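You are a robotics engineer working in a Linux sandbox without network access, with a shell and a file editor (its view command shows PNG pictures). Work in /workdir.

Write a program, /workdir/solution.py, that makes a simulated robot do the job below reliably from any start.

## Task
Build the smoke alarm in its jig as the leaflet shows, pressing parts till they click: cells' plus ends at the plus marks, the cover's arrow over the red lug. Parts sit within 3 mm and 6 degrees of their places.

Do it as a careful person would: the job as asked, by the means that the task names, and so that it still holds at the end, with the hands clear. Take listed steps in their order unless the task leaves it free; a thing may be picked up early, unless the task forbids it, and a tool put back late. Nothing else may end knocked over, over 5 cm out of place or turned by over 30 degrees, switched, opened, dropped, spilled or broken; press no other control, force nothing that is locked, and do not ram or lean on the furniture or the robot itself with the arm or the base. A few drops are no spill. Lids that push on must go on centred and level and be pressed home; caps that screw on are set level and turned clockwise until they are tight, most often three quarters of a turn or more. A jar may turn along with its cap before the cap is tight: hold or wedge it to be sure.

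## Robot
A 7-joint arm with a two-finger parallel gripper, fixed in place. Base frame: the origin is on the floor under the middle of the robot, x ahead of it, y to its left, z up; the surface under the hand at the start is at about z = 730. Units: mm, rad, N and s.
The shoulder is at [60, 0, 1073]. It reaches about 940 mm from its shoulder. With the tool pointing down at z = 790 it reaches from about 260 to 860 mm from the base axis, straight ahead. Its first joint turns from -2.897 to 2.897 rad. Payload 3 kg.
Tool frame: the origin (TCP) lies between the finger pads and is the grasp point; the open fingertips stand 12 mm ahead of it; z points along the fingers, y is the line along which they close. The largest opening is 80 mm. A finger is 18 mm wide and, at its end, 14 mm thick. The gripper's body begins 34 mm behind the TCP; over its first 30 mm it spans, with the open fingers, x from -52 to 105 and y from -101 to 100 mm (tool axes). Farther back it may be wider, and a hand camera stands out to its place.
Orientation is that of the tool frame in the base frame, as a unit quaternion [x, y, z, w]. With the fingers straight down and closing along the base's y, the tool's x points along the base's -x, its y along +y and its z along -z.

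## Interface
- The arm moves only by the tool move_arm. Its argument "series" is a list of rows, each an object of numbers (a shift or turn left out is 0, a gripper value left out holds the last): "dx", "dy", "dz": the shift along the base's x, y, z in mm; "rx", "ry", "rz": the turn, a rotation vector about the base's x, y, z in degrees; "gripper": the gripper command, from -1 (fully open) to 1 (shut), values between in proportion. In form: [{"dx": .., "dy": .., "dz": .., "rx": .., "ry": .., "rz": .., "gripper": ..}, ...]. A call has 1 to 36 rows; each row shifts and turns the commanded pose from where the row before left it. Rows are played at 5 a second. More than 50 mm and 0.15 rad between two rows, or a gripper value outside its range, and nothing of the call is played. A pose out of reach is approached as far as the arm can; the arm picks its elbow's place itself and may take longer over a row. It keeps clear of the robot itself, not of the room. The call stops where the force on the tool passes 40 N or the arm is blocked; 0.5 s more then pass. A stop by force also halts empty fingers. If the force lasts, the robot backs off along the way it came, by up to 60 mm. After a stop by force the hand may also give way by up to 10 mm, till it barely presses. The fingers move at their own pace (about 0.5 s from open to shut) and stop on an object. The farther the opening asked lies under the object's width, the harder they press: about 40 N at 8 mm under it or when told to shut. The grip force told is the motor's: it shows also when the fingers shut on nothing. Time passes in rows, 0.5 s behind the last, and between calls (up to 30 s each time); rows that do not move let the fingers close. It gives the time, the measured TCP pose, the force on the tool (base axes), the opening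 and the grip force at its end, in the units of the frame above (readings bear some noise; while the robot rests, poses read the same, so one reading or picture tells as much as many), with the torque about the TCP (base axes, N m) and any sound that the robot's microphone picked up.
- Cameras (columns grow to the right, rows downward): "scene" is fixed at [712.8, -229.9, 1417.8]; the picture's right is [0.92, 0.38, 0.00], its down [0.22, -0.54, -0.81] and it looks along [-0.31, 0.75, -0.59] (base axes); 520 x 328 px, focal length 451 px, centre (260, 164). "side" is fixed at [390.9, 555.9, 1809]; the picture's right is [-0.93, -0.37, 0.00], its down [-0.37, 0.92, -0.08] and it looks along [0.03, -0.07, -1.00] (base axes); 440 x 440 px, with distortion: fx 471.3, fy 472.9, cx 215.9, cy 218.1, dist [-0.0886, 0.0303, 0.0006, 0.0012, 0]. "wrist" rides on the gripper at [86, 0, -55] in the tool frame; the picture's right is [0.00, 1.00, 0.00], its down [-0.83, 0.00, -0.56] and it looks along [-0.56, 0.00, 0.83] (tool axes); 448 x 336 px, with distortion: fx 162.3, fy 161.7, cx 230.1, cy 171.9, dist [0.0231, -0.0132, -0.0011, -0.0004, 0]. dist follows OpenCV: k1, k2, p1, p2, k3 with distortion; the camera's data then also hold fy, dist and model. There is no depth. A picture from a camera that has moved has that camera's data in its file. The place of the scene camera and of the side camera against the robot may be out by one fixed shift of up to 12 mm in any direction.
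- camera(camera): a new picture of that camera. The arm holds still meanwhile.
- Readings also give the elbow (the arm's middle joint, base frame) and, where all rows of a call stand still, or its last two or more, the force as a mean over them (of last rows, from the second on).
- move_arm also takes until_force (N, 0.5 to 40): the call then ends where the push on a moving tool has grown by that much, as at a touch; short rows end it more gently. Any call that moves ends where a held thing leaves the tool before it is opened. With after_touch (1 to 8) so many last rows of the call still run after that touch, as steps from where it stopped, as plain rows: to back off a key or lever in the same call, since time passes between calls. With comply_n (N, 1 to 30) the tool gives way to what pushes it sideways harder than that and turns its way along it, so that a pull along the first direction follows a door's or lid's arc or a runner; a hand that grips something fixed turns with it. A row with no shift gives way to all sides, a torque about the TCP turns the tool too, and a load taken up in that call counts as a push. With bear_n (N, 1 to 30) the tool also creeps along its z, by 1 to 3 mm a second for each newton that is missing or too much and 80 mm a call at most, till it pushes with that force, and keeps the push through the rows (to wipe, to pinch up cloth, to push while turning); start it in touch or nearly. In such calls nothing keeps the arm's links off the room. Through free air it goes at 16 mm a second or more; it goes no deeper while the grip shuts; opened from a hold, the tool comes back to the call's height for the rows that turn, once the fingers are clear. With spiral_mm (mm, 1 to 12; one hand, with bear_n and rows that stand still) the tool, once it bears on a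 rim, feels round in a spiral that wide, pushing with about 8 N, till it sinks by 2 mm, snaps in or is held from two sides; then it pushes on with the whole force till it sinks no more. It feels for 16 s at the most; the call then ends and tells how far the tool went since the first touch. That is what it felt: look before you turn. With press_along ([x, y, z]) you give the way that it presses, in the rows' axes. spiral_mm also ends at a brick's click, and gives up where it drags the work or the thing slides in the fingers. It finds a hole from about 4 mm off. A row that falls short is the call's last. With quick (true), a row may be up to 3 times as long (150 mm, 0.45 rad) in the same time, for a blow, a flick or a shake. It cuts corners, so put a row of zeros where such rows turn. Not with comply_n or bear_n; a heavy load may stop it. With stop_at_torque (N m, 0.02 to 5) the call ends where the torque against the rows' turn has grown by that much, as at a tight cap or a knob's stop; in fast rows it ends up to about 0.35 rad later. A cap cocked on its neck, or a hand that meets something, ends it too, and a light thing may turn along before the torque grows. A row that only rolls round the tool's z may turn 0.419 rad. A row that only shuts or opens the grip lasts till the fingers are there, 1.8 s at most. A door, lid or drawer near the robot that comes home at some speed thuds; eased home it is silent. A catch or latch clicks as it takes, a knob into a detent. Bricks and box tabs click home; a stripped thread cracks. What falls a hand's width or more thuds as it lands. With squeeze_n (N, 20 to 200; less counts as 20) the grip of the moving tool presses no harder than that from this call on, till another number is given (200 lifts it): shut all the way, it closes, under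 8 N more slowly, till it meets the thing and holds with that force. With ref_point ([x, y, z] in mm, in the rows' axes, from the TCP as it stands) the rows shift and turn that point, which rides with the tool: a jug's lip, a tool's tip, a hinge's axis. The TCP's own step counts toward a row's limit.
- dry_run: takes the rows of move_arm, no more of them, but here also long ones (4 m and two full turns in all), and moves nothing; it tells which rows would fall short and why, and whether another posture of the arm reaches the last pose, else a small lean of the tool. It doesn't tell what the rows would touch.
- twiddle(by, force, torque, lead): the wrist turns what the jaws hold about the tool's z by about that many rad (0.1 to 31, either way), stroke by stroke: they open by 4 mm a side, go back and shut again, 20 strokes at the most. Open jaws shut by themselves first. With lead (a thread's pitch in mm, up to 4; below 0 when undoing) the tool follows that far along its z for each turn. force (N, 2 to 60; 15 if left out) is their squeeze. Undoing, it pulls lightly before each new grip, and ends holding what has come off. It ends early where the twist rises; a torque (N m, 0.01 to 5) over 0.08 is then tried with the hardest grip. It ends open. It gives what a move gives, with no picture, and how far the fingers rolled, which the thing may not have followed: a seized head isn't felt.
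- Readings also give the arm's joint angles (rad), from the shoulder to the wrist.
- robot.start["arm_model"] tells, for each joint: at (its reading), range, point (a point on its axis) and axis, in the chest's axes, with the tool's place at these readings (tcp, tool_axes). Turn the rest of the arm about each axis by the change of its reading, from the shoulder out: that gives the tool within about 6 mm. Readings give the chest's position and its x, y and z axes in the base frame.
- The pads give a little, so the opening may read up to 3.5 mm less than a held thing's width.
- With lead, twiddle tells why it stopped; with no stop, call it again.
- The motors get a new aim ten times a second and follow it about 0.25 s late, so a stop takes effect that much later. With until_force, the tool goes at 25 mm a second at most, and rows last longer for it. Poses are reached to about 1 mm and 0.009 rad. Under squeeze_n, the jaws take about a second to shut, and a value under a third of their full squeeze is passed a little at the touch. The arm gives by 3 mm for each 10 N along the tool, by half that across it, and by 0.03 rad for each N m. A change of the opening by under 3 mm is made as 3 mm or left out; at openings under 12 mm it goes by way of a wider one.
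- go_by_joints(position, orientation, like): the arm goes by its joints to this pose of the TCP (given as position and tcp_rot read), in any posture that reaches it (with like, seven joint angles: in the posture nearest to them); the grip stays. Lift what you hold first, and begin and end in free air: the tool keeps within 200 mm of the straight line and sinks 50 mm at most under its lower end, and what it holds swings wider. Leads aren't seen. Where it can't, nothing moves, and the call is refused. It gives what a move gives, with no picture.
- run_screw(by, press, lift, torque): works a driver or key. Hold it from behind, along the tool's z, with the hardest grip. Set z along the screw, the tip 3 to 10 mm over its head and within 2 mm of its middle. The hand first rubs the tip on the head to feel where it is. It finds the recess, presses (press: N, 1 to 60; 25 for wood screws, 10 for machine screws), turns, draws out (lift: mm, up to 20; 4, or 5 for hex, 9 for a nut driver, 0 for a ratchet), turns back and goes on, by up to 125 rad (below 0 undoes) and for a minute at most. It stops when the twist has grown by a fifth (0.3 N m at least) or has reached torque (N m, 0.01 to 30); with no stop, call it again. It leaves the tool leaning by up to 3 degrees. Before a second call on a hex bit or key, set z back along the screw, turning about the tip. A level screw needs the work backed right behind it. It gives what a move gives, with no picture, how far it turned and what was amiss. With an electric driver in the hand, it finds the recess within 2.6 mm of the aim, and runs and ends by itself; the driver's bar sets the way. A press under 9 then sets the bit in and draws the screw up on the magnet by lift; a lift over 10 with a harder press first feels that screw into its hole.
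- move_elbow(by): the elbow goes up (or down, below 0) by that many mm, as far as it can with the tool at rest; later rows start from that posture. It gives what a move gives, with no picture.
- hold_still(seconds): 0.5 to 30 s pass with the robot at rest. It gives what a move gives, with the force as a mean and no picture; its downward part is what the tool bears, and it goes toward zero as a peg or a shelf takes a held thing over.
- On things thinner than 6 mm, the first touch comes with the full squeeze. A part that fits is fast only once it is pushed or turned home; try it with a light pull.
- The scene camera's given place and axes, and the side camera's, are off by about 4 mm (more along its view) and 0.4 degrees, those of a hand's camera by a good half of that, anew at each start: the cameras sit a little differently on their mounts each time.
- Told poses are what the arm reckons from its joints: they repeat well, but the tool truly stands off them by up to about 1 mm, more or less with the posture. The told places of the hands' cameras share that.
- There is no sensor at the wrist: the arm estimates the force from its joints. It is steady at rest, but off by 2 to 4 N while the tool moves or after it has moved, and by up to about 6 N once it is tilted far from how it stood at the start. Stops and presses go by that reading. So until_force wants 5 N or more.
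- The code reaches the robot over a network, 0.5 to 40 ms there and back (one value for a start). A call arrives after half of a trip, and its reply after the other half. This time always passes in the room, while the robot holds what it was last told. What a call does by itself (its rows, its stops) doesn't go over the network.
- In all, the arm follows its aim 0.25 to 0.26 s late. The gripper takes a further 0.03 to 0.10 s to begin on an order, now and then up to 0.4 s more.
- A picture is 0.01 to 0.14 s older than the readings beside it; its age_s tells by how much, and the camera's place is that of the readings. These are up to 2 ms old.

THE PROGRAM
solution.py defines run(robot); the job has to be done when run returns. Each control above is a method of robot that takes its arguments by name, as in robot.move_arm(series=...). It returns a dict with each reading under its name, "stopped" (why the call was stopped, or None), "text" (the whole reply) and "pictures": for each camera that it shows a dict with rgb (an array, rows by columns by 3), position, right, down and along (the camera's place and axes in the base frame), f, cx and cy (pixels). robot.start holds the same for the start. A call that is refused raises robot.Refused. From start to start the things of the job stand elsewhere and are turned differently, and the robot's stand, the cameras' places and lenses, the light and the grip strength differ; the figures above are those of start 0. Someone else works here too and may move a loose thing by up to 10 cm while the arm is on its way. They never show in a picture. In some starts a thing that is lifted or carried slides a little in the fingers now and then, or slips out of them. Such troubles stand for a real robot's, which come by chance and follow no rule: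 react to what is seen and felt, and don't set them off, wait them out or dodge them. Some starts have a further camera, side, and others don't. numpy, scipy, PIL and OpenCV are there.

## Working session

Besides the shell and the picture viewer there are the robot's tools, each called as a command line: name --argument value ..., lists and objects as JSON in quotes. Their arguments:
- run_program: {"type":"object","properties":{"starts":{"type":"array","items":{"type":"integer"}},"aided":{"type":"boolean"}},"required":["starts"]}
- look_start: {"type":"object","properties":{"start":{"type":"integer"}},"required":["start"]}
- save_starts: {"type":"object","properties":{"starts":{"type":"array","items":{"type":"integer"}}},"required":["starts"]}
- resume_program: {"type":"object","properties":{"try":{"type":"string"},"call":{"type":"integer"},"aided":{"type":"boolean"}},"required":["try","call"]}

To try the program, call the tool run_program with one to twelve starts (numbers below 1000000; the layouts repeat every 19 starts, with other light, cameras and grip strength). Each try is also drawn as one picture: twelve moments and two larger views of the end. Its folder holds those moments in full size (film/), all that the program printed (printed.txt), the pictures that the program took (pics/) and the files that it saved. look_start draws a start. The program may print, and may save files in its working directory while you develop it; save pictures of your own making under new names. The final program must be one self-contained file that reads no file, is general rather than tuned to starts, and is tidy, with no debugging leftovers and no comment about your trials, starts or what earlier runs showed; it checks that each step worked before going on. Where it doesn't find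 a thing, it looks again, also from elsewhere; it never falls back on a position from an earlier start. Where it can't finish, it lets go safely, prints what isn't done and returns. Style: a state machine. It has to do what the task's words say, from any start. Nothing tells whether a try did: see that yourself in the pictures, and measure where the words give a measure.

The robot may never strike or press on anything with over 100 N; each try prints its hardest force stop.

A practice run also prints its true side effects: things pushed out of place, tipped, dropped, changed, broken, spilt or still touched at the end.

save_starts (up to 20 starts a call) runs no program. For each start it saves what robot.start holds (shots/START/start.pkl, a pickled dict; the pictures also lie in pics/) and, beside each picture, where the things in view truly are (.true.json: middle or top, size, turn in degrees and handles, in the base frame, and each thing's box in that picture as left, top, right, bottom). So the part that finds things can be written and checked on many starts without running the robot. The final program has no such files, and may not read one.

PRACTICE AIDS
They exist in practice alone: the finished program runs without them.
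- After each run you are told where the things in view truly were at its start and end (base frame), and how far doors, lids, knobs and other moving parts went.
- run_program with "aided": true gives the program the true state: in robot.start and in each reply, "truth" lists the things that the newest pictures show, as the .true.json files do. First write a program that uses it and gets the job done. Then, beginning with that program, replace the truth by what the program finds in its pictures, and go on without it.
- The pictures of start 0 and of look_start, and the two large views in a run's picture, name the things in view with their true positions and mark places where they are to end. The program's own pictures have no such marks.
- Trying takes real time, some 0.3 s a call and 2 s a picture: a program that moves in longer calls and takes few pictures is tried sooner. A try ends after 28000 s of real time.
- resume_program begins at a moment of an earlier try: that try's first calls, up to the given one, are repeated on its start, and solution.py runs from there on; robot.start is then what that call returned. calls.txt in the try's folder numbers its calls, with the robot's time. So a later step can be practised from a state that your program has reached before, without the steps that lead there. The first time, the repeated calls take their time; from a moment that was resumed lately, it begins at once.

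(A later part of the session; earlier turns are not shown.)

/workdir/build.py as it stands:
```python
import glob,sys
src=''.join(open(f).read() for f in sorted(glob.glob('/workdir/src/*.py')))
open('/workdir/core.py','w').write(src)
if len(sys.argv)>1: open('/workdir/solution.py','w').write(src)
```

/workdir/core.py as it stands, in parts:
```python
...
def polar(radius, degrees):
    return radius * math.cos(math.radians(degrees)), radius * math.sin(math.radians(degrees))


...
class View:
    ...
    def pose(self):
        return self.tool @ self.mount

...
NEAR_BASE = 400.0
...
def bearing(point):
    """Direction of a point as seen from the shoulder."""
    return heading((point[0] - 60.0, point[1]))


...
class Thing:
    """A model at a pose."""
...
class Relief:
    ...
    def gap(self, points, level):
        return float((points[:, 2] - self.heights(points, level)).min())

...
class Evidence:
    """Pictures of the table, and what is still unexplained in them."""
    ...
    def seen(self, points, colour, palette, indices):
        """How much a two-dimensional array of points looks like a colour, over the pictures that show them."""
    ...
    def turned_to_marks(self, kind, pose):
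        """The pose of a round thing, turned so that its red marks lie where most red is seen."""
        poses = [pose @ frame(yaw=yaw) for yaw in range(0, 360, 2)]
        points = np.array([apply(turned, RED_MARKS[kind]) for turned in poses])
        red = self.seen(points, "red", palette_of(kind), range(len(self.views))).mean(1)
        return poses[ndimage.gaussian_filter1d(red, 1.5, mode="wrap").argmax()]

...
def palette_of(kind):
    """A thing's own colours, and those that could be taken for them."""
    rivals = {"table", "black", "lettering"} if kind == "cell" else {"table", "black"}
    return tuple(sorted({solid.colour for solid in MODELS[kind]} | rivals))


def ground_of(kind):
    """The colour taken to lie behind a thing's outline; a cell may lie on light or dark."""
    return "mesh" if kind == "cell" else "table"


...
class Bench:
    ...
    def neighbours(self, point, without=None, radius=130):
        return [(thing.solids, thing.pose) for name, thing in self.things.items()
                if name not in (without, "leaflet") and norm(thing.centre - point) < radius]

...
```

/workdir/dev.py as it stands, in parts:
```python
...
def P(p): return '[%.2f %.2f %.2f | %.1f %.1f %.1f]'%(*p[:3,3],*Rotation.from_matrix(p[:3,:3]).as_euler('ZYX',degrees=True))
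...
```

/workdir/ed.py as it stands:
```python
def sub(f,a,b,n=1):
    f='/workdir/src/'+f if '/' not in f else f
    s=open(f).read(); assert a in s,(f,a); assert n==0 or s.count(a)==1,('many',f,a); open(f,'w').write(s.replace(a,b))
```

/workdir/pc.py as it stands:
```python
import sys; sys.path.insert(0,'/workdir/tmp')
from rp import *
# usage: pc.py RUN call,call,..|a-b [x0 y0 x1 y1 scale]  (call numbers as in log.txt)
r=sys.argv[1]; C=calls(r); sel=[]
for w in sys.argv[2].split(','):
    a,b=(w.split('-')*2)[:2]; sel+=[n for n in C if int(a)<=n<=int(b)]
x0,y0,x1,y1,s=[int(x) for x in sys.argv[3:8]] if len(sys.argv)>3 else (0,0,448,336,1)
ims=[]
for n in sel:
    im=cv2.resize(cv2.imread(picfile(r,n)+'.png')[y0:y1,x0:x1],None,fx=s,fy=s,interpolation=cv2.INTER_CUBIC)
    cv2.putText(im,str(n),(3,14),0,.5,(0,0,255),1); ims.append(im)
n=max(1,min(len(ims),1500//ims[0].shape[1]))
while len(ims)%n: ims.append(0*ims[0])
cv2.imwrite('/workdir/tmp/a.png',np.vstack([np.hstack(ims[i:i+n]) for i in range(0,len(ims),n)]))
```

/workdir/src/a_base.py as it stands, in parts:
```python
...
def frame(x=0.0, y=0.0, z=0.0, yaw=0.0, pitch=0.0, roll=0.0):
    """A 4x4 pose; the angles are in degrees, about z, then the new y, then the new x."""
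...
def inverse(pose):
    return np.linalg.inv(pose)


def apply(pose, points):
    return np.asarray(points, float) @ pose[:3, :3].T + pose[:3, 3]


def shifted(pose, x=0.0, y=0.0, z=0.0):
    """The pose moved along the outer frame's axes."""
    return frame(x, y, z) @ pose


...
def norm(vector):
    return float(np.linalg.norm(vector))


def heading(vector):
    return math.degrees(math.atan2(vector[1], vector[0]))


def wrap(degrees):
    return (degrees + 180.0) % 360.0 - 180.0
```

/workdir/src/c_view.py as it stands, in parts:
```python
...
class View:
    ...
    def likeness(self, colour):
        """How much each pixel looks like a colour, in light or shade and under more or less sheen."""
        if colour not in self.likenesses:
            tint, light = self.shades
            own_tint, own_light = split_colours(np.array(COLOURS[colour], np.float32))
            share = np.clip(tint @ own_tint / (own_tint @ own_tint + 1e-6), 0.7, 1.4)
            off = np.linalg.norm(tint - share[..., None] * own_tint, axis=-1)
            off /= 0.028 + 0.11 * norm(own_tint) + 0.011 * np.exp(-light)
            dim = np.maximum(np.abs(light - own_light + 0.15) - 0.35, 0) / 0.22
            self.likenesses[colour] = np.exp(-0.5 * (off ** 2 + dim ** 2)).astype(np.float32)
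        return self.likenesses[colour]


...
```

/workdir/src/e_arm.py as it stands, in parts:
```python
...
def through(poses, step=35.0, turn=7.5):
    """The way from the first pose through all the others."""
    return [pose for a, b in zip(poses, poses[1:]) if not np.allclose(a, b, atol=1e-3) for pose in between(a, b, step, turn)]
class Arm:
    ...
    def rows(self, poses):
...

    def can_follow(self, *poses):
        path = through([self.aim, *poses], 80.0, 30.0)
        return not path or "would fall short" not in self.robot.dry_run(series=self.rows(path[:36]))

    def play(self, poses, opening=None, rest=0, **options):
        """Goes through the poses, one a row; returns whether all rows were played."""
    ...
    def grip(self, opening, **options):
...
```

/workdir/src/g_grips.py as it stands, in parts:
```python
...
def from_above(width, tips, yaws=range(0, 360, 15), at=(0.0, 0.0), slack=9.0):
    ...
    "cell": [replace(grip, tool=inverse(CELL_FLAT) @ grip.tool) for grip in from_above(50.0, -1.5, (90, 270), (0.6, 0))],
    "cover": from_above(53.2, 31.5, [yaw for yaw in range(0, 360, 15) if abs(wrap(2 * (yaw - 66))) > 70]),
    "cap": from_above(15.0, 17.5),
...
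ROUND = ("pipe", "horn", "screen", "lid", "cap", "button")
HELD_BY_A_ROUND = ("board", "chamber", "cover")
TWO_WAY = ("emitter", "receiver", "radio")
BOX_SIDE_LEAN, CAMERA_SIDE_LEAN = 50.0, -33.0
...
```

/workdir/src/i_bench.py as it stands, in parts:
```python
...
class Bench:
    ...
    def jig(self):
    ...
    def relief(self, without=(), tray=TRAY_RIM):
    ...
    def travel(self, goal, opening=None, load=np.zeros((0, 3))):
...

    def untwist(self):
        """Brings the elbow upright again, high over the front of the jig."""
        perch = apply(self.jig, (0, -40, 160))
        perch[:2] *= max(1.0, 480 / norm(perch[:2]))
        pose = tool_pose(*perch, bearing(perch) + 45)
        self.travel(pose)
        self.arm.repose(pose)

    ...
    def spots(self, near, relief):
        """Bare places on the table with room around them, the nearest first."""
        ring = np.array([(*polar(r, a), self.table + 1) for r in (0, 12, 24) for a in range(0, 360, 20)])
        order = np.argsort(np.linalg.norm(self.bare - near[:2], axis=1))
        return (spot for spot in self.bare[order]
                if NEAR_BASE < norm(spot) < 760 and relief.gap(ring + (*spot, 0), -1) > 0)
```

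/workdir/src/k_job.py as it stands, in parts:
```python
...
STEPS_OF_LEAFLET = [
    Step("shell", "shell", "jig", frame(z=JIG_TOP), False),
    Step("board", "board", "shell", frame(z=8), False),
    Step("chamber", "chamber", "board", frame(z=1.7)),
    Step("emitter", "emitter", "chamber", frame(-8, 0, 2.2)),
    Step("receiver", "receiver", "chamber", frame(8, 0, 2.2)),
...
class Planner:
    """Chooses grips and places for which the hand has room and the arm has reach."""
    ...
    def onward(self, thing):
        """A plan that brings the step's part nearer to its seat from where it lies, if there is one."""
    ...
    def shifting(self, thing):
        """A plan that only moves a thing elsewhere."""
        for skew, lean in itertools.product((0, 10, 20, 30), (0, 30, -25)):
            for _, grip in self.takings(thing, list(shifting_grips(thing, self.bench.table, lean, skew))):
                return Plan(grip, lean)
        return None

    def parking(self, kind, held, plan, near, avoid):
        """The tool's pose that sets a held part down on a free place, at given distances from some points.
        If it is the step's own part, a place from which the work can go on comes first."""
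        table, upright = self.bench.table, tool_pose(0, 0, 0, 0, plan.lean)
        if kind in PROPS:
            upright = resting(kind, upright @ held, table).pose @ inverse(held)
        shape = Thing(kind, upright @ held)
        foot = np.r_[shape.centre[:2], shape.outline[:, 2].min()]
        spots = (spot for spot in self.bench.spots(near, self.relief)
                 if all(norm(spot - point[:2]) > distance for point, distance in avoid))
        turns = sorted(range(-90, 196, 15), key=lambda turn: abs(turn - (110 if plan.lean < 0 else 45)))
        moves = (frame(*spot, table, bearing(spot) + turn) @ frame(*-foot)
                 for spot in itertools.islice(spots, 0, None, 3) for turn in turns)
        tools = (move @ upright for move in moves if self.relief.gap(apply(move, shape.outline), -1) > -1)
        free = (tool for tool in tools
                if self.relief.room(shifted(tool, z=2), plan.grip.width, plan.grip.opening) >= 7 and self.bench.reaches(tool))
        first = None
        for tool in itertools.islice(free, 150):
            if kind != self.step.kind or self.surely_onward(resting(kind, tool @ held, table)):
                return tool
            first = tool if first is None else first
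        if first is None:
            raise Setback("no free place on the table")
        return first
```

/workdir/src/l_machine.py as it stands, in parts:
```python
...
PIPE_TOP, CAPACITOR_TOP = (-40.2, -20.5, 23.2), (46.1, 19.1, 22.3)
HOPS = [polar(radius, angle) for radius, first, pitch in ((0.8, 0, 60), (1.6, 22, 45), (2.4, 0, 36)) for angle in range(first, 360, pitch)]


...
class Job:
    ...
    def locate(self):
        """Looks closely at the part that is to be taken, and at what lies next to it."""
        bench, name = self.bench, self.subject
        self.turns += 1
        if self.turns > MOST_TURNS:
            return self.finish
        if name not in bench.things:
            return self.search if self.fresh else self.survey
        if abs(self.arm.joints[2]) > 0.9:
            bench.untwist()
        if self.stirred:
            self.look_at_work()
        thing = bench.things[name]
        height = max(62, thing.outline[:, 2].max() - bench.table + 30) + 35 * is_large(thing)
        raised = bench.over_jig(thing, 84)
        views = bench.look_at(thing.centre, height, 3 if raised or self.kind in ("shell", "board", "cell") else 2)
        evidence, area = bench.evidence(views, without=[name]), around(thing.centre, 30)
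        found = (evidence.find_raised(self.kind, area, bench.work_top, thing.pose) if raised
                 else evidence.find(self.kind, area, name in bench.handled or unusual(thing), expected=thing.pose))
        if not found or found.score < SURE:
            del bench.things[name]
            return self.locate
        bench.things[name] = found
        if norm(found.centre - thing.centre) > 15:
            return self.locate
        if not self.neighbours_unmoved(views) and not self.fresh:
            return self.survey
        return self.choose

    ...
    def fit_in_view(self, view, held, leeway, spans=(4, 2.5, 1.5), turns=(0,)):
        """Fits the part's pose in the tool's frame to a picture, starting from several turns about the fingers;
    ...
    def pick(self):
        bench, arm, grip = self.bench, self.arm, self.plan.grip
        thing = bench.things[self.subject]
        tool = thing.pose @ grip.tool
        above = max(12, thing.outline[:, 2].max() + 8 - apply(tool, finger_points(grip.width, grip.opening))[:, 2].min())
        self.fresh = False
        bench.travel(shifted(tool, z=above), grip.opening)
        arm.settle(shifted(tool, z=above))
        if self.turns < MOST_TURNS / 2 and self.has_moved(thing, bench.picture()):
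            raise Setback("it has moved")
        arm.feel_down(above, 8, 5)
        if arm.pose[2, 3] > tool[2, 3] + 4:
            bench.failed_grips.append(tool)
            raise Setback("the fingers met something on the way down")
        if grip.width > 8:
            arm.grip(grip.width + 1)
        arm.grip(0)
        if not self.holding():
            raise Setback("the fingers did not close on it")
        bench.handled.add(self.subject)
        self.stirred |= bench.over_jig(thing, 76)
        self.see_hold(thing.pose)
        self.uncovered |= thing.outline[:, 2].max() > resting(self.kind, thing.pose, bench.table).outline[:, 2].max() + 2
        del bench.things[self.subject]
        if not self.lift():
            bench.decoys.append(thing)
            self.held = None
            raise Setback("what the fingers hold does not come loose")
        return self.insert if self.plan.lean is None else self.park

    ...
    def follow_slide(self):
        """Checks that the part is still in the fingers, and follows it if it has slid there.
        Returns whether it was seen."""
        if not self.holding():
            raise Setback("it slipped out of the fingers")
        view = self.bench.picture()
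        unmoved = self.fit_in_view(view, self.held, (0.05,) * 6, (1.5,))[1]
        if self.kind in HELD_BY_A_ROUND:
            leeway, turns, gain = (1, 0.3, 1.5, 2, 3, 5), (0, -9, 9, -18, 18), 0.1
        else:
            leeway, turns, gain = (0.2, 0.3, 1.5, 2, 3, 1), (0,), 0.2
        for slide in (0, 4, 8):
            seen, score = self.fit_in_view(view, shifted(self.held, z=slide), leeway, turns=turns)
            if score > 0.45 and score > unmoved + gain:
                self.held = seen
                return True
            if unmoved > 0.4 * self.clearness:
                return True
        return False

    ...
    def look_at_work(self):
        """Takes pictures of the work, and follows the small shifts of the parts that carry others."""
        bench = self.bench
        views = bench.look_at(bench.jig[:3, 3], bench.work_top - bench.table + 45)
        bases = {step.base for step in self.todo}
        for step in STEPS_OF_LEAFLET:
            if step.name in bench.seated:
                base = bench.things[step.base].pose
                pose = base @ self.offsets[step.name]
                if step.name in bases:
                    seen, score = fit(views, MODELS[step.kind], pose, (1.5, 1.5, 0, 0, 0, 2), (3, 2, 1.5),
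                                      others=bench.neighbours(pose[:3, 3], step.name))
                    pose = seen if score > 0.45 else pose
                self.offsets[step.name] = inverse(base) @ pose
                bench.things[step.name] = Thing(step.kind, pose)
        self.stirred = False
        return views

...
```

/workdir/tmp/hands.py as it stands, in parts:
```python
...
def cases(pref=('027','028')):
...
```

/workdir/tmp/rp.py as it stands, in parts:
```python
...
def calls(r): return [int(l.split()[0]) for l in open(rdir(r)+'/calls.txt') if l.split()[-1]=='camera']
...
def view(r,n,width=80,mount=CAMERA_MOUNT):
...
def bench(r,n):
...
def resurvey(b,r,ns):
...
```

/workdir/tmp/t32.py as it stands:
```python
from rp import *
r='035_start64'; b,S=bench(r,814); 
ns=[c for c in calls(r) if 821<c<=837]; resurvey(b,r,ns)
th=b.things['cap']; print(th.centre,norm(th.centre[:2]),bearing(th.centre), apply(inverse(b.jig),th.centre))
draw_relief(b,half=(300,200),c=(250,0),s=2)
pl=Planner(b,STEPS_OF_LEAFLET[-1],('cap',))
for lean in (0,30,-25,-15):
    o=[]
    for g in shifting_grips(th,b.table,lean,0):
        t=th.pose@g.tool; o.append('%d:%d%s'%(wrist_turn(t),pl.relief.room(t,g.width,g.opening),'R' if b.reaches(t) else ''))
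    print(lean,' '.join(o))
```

View /workdir/tmp/a.png

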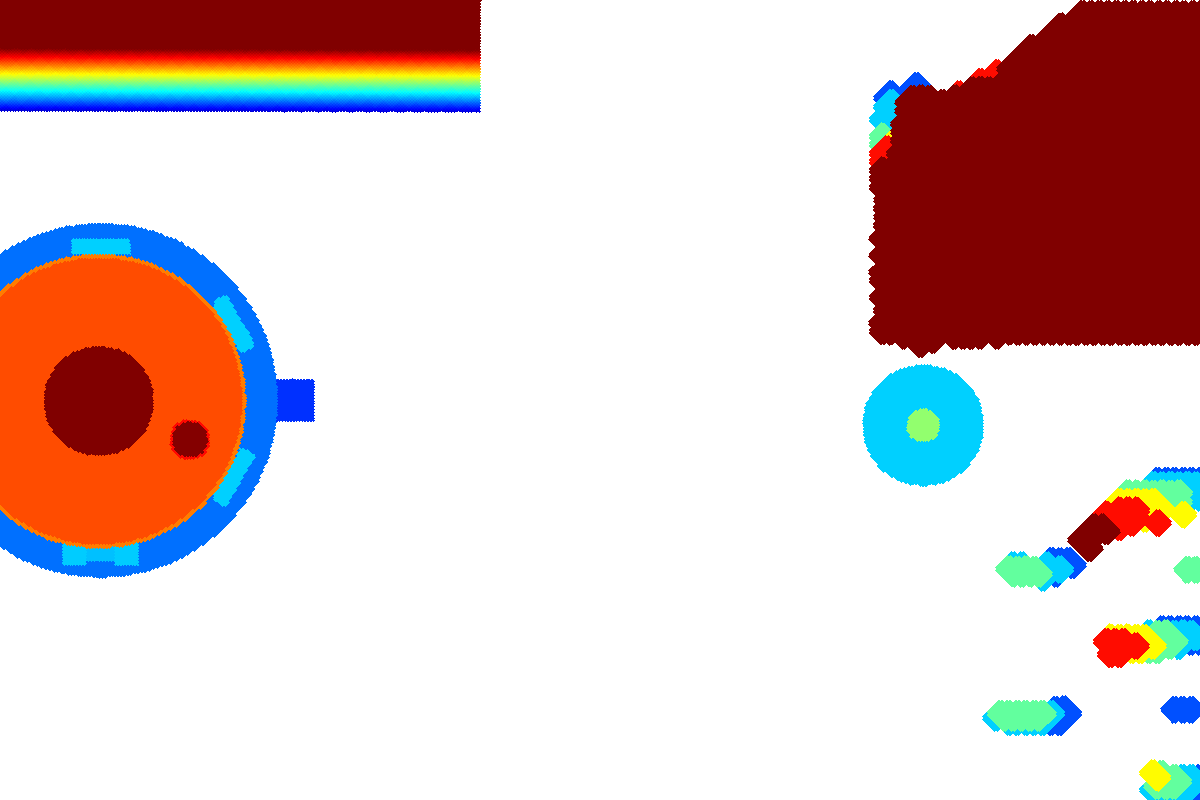

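```bash
cd /workdir; export OMP_NUM_THREADS=1; python3 - <<'E'
from ed import sub
sub('k_job.py','itertools.product((0, 10, 20, 30), (0, 30, -25))','itertools.product((0, 10, 20, 30), (0, 30, -25, 45, CAMERA_SIDE_LEAN))')
sub('k_job.py','''        moves = (frame(*spot, table, bearing(spot) + turn) @ frame(*-foot)
                 for spot in itertools.islice(spots, 0, None, 3) for turn in turns)
''','''        moves = (frame(*spot, table, bearing(spot) + turn) @ frame(*-foot) for spot in spots for turn in turns)
''')
sub('k_job.py','for tool in itertools.islice(free, 150):','for tool in free:')
sub('i_bench.py','''        """Bare places on the table with room around them, the nearest first."""''','''        """Bare places on the table with room around them: the nearest first, and the farther the sparser."""''')
sub('i_bench.py','''        order = np.argsort(np.linalg.norm(self.bare - near[:2], axis=1))
        return (spot for spot in self.bare[order]
                if NEAR_BASE < norm(spot) < 760 and relief.gap(ring + (*spot, 0), -1) > 0)
''','''        given = []
        for spot in sorted(self.bare, key=lambda spot: norm(spot - near[:2])):
            apart = all(norm(spot - other) > 12 + 0.1 * norm(spot - near[:2]) for other in given)
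            if apart and NEAR_BASE < norm(spot) < 760 and relief.gap(ring + (*spot, 0), -1) > 0:
                given.append(spot)
                yield spot
''')
sub('e_arm.py','''    def can_follow(self, *poses):
        path = through([self.aim, *poses], 80.0, 30.0)
        return not path or "would fall short" not in self.robot.dry_run(series=self.rows(path[:36]))

''','')
sub('g_grips.py','''from_above(53.2, 31.5, [yaw for yaw in range(0, 360, 15) if abs(wrap(2 * (yaw - 66))) > 70]),''','''from_above(53.2, 31.5, (*range(-45, 31, 15), *range(105, 166, 15))),''')
E
python3 build.py; cd tmp; python3 t32.py >/dev/null; cat > t33.py <<'E'
from rp import *
import resource,time
rss=lambda:resource.getrusage(resource.RUSAGE_SELF).ru_maxrss//1024
print('import',rss())
r='035_start63'; b,S=bench(r,368); 
resurvey(b,r,[c for c in calls(r) if 517<c<=533]); print('survey',rss())
th=Thing('radio',frame(663.85,-51.49,735.9,-167.3,90)); b.things['radio']=th
step=STEPS_OF_LEAFLET[6]; pl=Planner(b,step,('radio',)); plan=pl.shifting(th); print(plan.lean,plan.grip.width); del b.things['radio']
t=time.time(); tool=Planner(b,step,()).parking('radio',inverse(plan.grip.tool),plan,(th.pose@plan.grip.tool)[:3,3],[]); print(P(tool@inverse(plan.grip.tool)),time.time()-t,rss())
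Planner.surely_onward=lambda s,t:(s.onward(t),False)[1]
t=time.time(); tool=Planner(b,step,()).parking('radio',inverse(plan.grip.tool),plan,(th.pose@plan.grip.tool)[:3,3],[]); print(time.time()-t)
r='035_start64'; b,S=bench(r,814); resurvey(b,r,[c for c in calls(r) if 821<c<=837])
plan=Planner(b,STEPS_OF_LEAFLET[-1],('cap',)).shifting(b.things['cap']); print(plan.lean,plan.grip.width,rss())
E
python3 t33.py
```

```text
import 79
survey 287
0 22.60000000000005
[466.01 -82.12 735.90 | -147.4 90.0 0.0] 0.7662627696990967 297
6.259493350982666
45 15.0 518
```

```bash
cd /workdir/tmp; export OMP_NUM_THREADS=1; cat > t34.py <<'E'
from hands import *
from multiprocessing import Pool
def one(c):
    kind='cover'; b,S=bench(c['r'],c['st']); b.things.pop(c['name'],None)
    def fv(v,held,lee,spans=(4,2.5,1.5)):
        p,s=fit([v],MODELS[kind],v.tool@held,lee,spans,ground_of(kind),b.neighbours(v.tool[:3,3]),v.tool); return inverse(v.tool)@p,s
    v=view(c['r'],c['pick'],c['w'],b.mount); held,cl=fv(v,inverse(v.tool)@c['pose'],(0.5,1.5,0.7,1,1,2.5))
    gy=wrap(heading(inverse(held)[:3,1])-90)
    n,st,wd,sc,tr=c['later'][0]
    v=view(c['r'],n,wd,b.mount); res=[]; lee=(1,.3,1.5,2,3,5)
    for turn in (0,-14,11):
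        s,score=fv(v,frame(yaw=turn)@held,lee)
        ev=Evidence([v],b.table); p=ev.turned_to_marks(kind,v.tool@s)
        red=ev.seen(apply(p,RED_MARKS[kind])[None],'red',palette_of(kind),[0])[0]
        s2,score2=fv(v,inverse(v.tool)@p,lee)
        res.append('%.1f>%.1f %.2f'%(heading(p[:3,0]),heading((v.tool@s2)[:3,0]),score2))
    return '%s grip %.0f was %.1f | %s | red %s | %s'%(c['r'],gy,heading((v.tool@held)[:3,0]),' | '.join(res),red.round(1),tr.split(']')[1][:11])
if __name__=='__main__':
    C=[c for c in cases(('027','028','03')) if c['name']=='cover' and c['later']]
    with Pool(2) as p:
        for o in p.imap(one,C): print(o)
E
python3 t34.py
```

```text
Traceback (most recent call last):
  File "/workdir/tmp/t34.py", line 19, in <module>
    C=[c for c in cases(('027','028','03')) if c['name']=='cover' and c['later']]
                  ~~~~~^^^^^^^^^^^^^^^^^^^^
  File "/workdir/tmp/hands.py", line 7, in cases
    for l in open(D+'/log.txt'):
             ~~~~^^^^^^^^^^^^^^
FileNotFoundError: [Errno 2] No such file or directory: '/workdir/runs/031_start57/log.txt'
```

```bash
cd /workdir/tmp; export OMP_NUM_THREADS=1; sed -i "s/'03')/'030','035')/" t34.py; python3 t34.py | cut -c5-
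```

```text
start40 grip 121 was -44.7 | -45.4>-45.6 0.84 | -45.0>-45.6 0.85 | -45.5>-45.6 0.84 | red [1. 0.] |  yaw -44.0 
start41 grip 166 was -45.5 | -45.8>-45.9 0.90 | -46.0>-45.8 0.90 | -46.4>-45.9 0.90 | red [1. 0.] |  yaw -45.0 
start48 grip 120 was -43.7 | -43.9>-43.9 0.88 | -45.1>-44.0 0.89 | -44.1>-44.0 0.88 | red [1. 0.] |  yaw -44.0 
start51 grip -61 was -44.9 | -44.5>-44.5 0.90 | -45.8>-44.5 0.90 | -45.2>-44.5 0.90 | red [0.8 0. ] |  yaw -46.0 
start53 grip 105 was -45.3 | -45.7>-45.7 0.89 | -44.7>-45.7 0.89 | -44.9>-45.7 0.89 | red [1. 0.] |  yaw -45.0 
start54 grip -1 was -44.8 | -41.4>-41.4 0.89 | -40.6>-41.4 0.90 | -40.1>-41.4 0.89 | red [1. 1.] |  yaw -42.0 
start55 grip -61 was -44.7 | -46.3>-44.3 0.92 | -45.8>-44.3 0.92 | -46.0>-44.3 0.92 | red [1. 0.] |  yaw -46.0 
start56 grip 105 was -44.7 | -45.4>-45.5 0.89 | -45.0>-45.5 0.89 | -43.8>-45.5 0.88 | red [1.  0.8] |  yaw -45.0 
start57 grip -76 was -44.8 | -46.4>-44.3 0.90 | -46.0>-44.3 0.90 | -45.0>-44.3 0.90 | red [0.6 0. ] |  yaw -46.0 
start58 grip 105 was -45.5 | -45.7>-45.8 0.86 | -44.8>-45.7 0.85 | -46.0>-45.8 0.85 | red [1. 0.] |  yaw -45.0 
start59 grip 121 was -43.6 | -43.9>-44.0 0.88 | -43.4>-44.0 0.88 | -44.5>-44.0 0.88 | red [1. 0.] |  yaw -43.0 
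start60 grip 151 was -44.7 | -44.9>-44.9 0.88 | -45.3>-44.9 0.88 | -45.0>-44.9 0.88 | red [1. 0.] |  yaw -44.0 
start61 grip 120 was -43.7 | -44.3>-44.3 0.87 | -44.3>-44.3 0.87 | -44.1>-44.3 0.87 | red [1. 0.] |  yaw -43.0 
start62 grip -150 was -41.9 | 98.0>99.2 0.73 | 98.6>99.2 0.73 | 97.6>99.3 0.73 | red [0. 0.] |  yaw -39.0 
start63 grip 0 was -89.7 | -89.5>-89.5 0.88 | -88.7>-89.5 0.88 | -89.2>-89.5 0.88 | red [1.  0.9] |  yaw -90.0 
start64 grip 136 was -44.4 | -44.5>-44.5 0.89 | -44.5>-44.6 0.89 | -44.1>-44.5 0.89 | red [1. 0.] |  yaw -44.0 
start65 grip 106 was -43.8 | -44.6>-44.8 0.85 | -43.4>-44.8 0.85 | -44.4>-44.8 0.85 | red [1. 0.] |  yaw -44.0 
start66 grip -61 was -44.6 | -46.1>-44.0 0.91 | -45.9>-44.1 0.90 | -45.0>-44.0 0.91 | red [0.5 0. ] |  yaw -46.0 
start68 grip 121 was -45.6 | -45.8>-45.8 0.88 | -45.6>-45.8 0.88 | -46.4>-46.0 0.87 | red [1. 0.] |  yaw -45.0 
start69 grip 151 was -45.5 | -45.7>-45.8 0.87 | -46.0>-45.8 0.87 | -46.4>-45.8 0.86 | red [1. 0.] |  yaw -45.0 
start71 grip 120 was -43.9 | -44.6>-44.7 0.85 | -43.3>-44.6 0.85 | -44.9>-44.7 0.84 | red [1. 0.] |  yaw -44.0 
```

```bash
cd /workdir; export OMP_NUM_THREADS=1; grep -h "^588 \|^757 \|^822 \|^8[0-9][0-9] .*refit" runs/035_start69/log.txt | grep "refit\|verify" | cut -c1-120; python3 pc.py 035_start69 584-588,753-757 120 20 340 220 2
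```

```text
588    refit shell 0.90 [1.16 -0.19 0.00 | -0.4 0.0 0.0] 
588    refit board 0.72 [0.53 -0.56 0.00 | -0.3 0.0 -0.0] 
588    refit chamber 0.63 [0.01 0.23 0.00 | -0.2 0.0 0.0] 
588    verify horn 0.88 [0.43 -0.11 0.18 | 30.0 -0.8 0.1] truth d[ 0.3  0.6 -0.5] yaw -79.0 tilt 0 z[750.0, 766.0]
757    refit shell 0.89 [0.69 0.57 0.00 | -0.3 0.0 0.0] 
757    refit chamber 0.49 [-1.04 1.22 0.00 | -0.0 0.0 0.0] 
822    refit shell 0.92 [0.36 0.64 0.00 | -0.5 0.0 0.0] 
822    refit chamber 0.42 [-2.31 1.09 0.00 | 0.3 0.0 0.0] 
822    refit screen 0.54 [-0.58 0.57 0.00 | 90.0 0.0 0.0] 
822    verify screen 0.81 [-0.29 0.74 2.51 | 90.0 -1.1 -0.2] truth d[-0.2  0.5 -3.1] yaw 58.0 tilt 0 z[750.0, 777.0]
860    refit shell 0.93 [0.35 0.70 0.00 | -0.5 0.0 0.0] 
860    refit screen 0.51 [-0.45 -0.28 0.00 | 90.0 0.0 0.0] 
```

View /workdir/tmp/a.png

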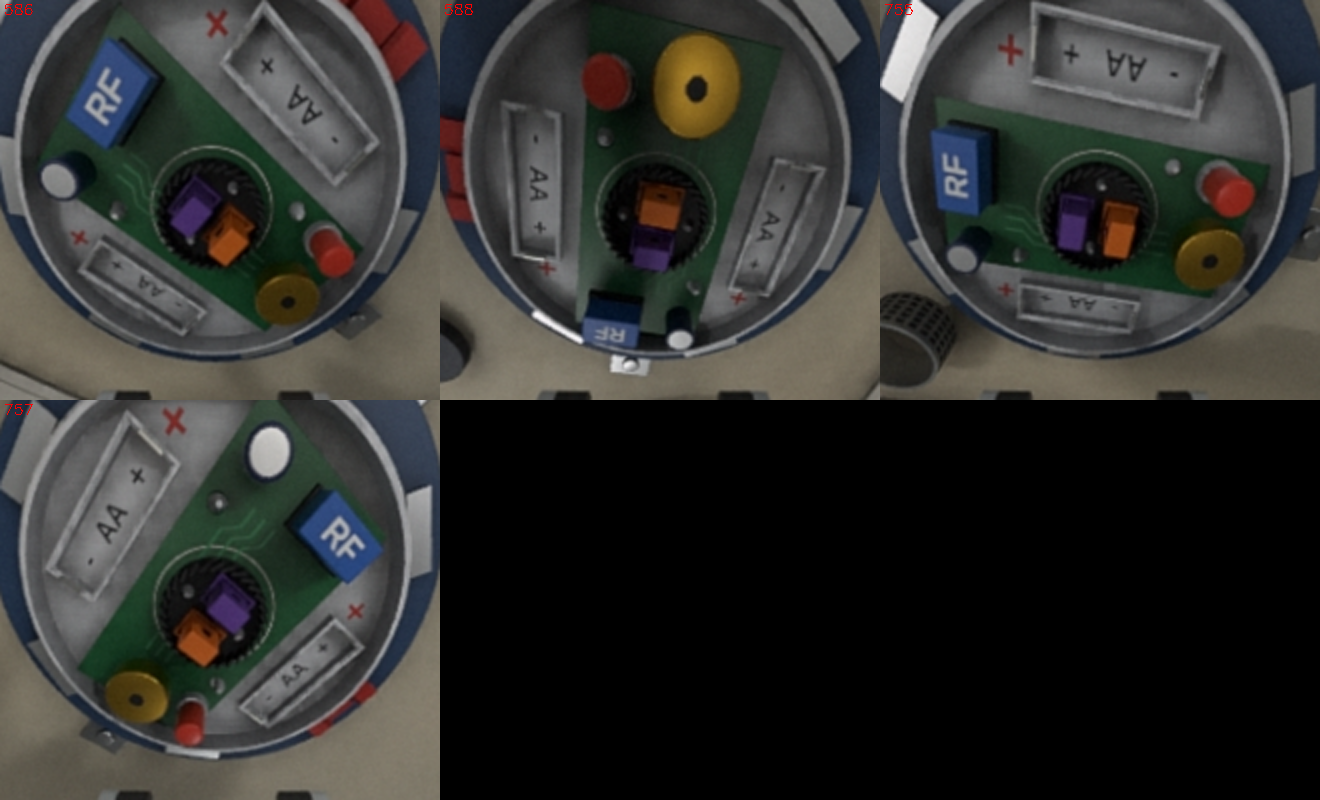

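```bash
cd /workdir; export OMP_NUM_THREADS=1; python3 - <<'E'
from ed import sub
sub('l_machine.py','''        if self.kind in HELD_BY_A_ROUND:
            leeway, turns, gain = (1, 0.3, 1.5, 2, 3, 5), (0, -9, 9, -18, 18), 0.1
        else:
            leeway, turns, gain = (0.2, 0.3, 1.5, 2, 3, 1), (0,), 0.2
        for slide in (0, 4, 8):
            seen, score = self.fit_in_view(view, shifted(self.held, z=slide), leeway, turns=turns)
''','''        leeway = (1, 0.3, 1.5, 2, 3, 5) if self.kind in SPINS else (0.2, 0.3, 1.5, 2, 3, 1)
        turns, gain = SPINS.get(self.kind, ((0,), 0.2))
        for slide in (0, 4, 8):
            seen, score = self.fit_in_view(view, shifted(self.held, z=slide), leeway, turns=turns)
            if self.kind == "cover":
                marked = Evidence([view], self.bench.table).turned_to_marks("cover", view.tool @ seen)
                seen, score = self.fit_in_view(view, inverse(view.tool) @ marked, leeway)
''')
sub('g_grips.py','HELD_BY_A_ROUND = ("board", "chamber", "cover")\n','')
sub('l_machine.py','''HOPS = [polar(radius, angle) for radius, first, pitch in ((0.8, 0, 60), (1.6, 22, 45), (2.4, 0, 36)) for angle in range(first, 360, pitch)]
''','''HOPS = [polar(radius, angle) for radius, first, pitch in ((0.8, 0, 60), (1.4, 22, 45), (2.1, 0, 45)) for angle in range(first, 360, pitch)]
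# Parts that are held by something round and may spin in the fingers: the turns to try, and the gain that makes one count.
SPINS = {"board": ((0, -9, 9), 0.1), "chamber": ((0, -9, 9, -18, 18), 0.1), "cover": ((0,), -0.1)}
''')
sub('l_machine.py','''        bases = {step.base for step in self.todo}
''','''        bases = {step.base for step in self.todo}
        bases |= {step.base for step in STEPS_OF_LEAFLET if step.name in bases}
''')
sub('l_machine.py','''        self.fresh = False
        bench.travel(shifted(tool, z=above), grip.opening)
''','''        self.fresh = False
        if tool[2, 2] > -0.9:
            bench.untwist(0.4)
        bench.travel(shifted(tool, z=above), grip.opening)
''')
sub('l_machine.py','''        if abs(self.arm.joints[2]) > 0.9:
            bench.untwist()
''','''        bench.untwist(0.9)
''')
sub('i_bench.py','''    def untwist(self):
        """Brings the elbow upright again, high over the front of the jig."""
''','''    def untwist(self, swing):
        """If the elbow has swung out by more than an angle, brings it upright again, high over the front of the jig."""
        if abs(self.arm.joints[2]) < swing:
            return
''')
sub('c_view.py','''np.exp(-0.5 * (off ** 2 + dim ** 2)).astype(np.float32)
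        return self.likenesses[colour]''','''np.exp(-0.5 * (off ** 2 + dim ** 2)).astype(np.float16)
        return self.likenesses[colour].astype(np.float32)''')
E
python3 build.py; cd tmp; python3 t33.py; cd ..
```

```text
import 79
survey 244
0 22.60000000000005
[466.01 -82.12 735.90 | -147.4 90.0 0.0] 0.6922543048858643 254
5.898924350738525
45 15.0 425
```

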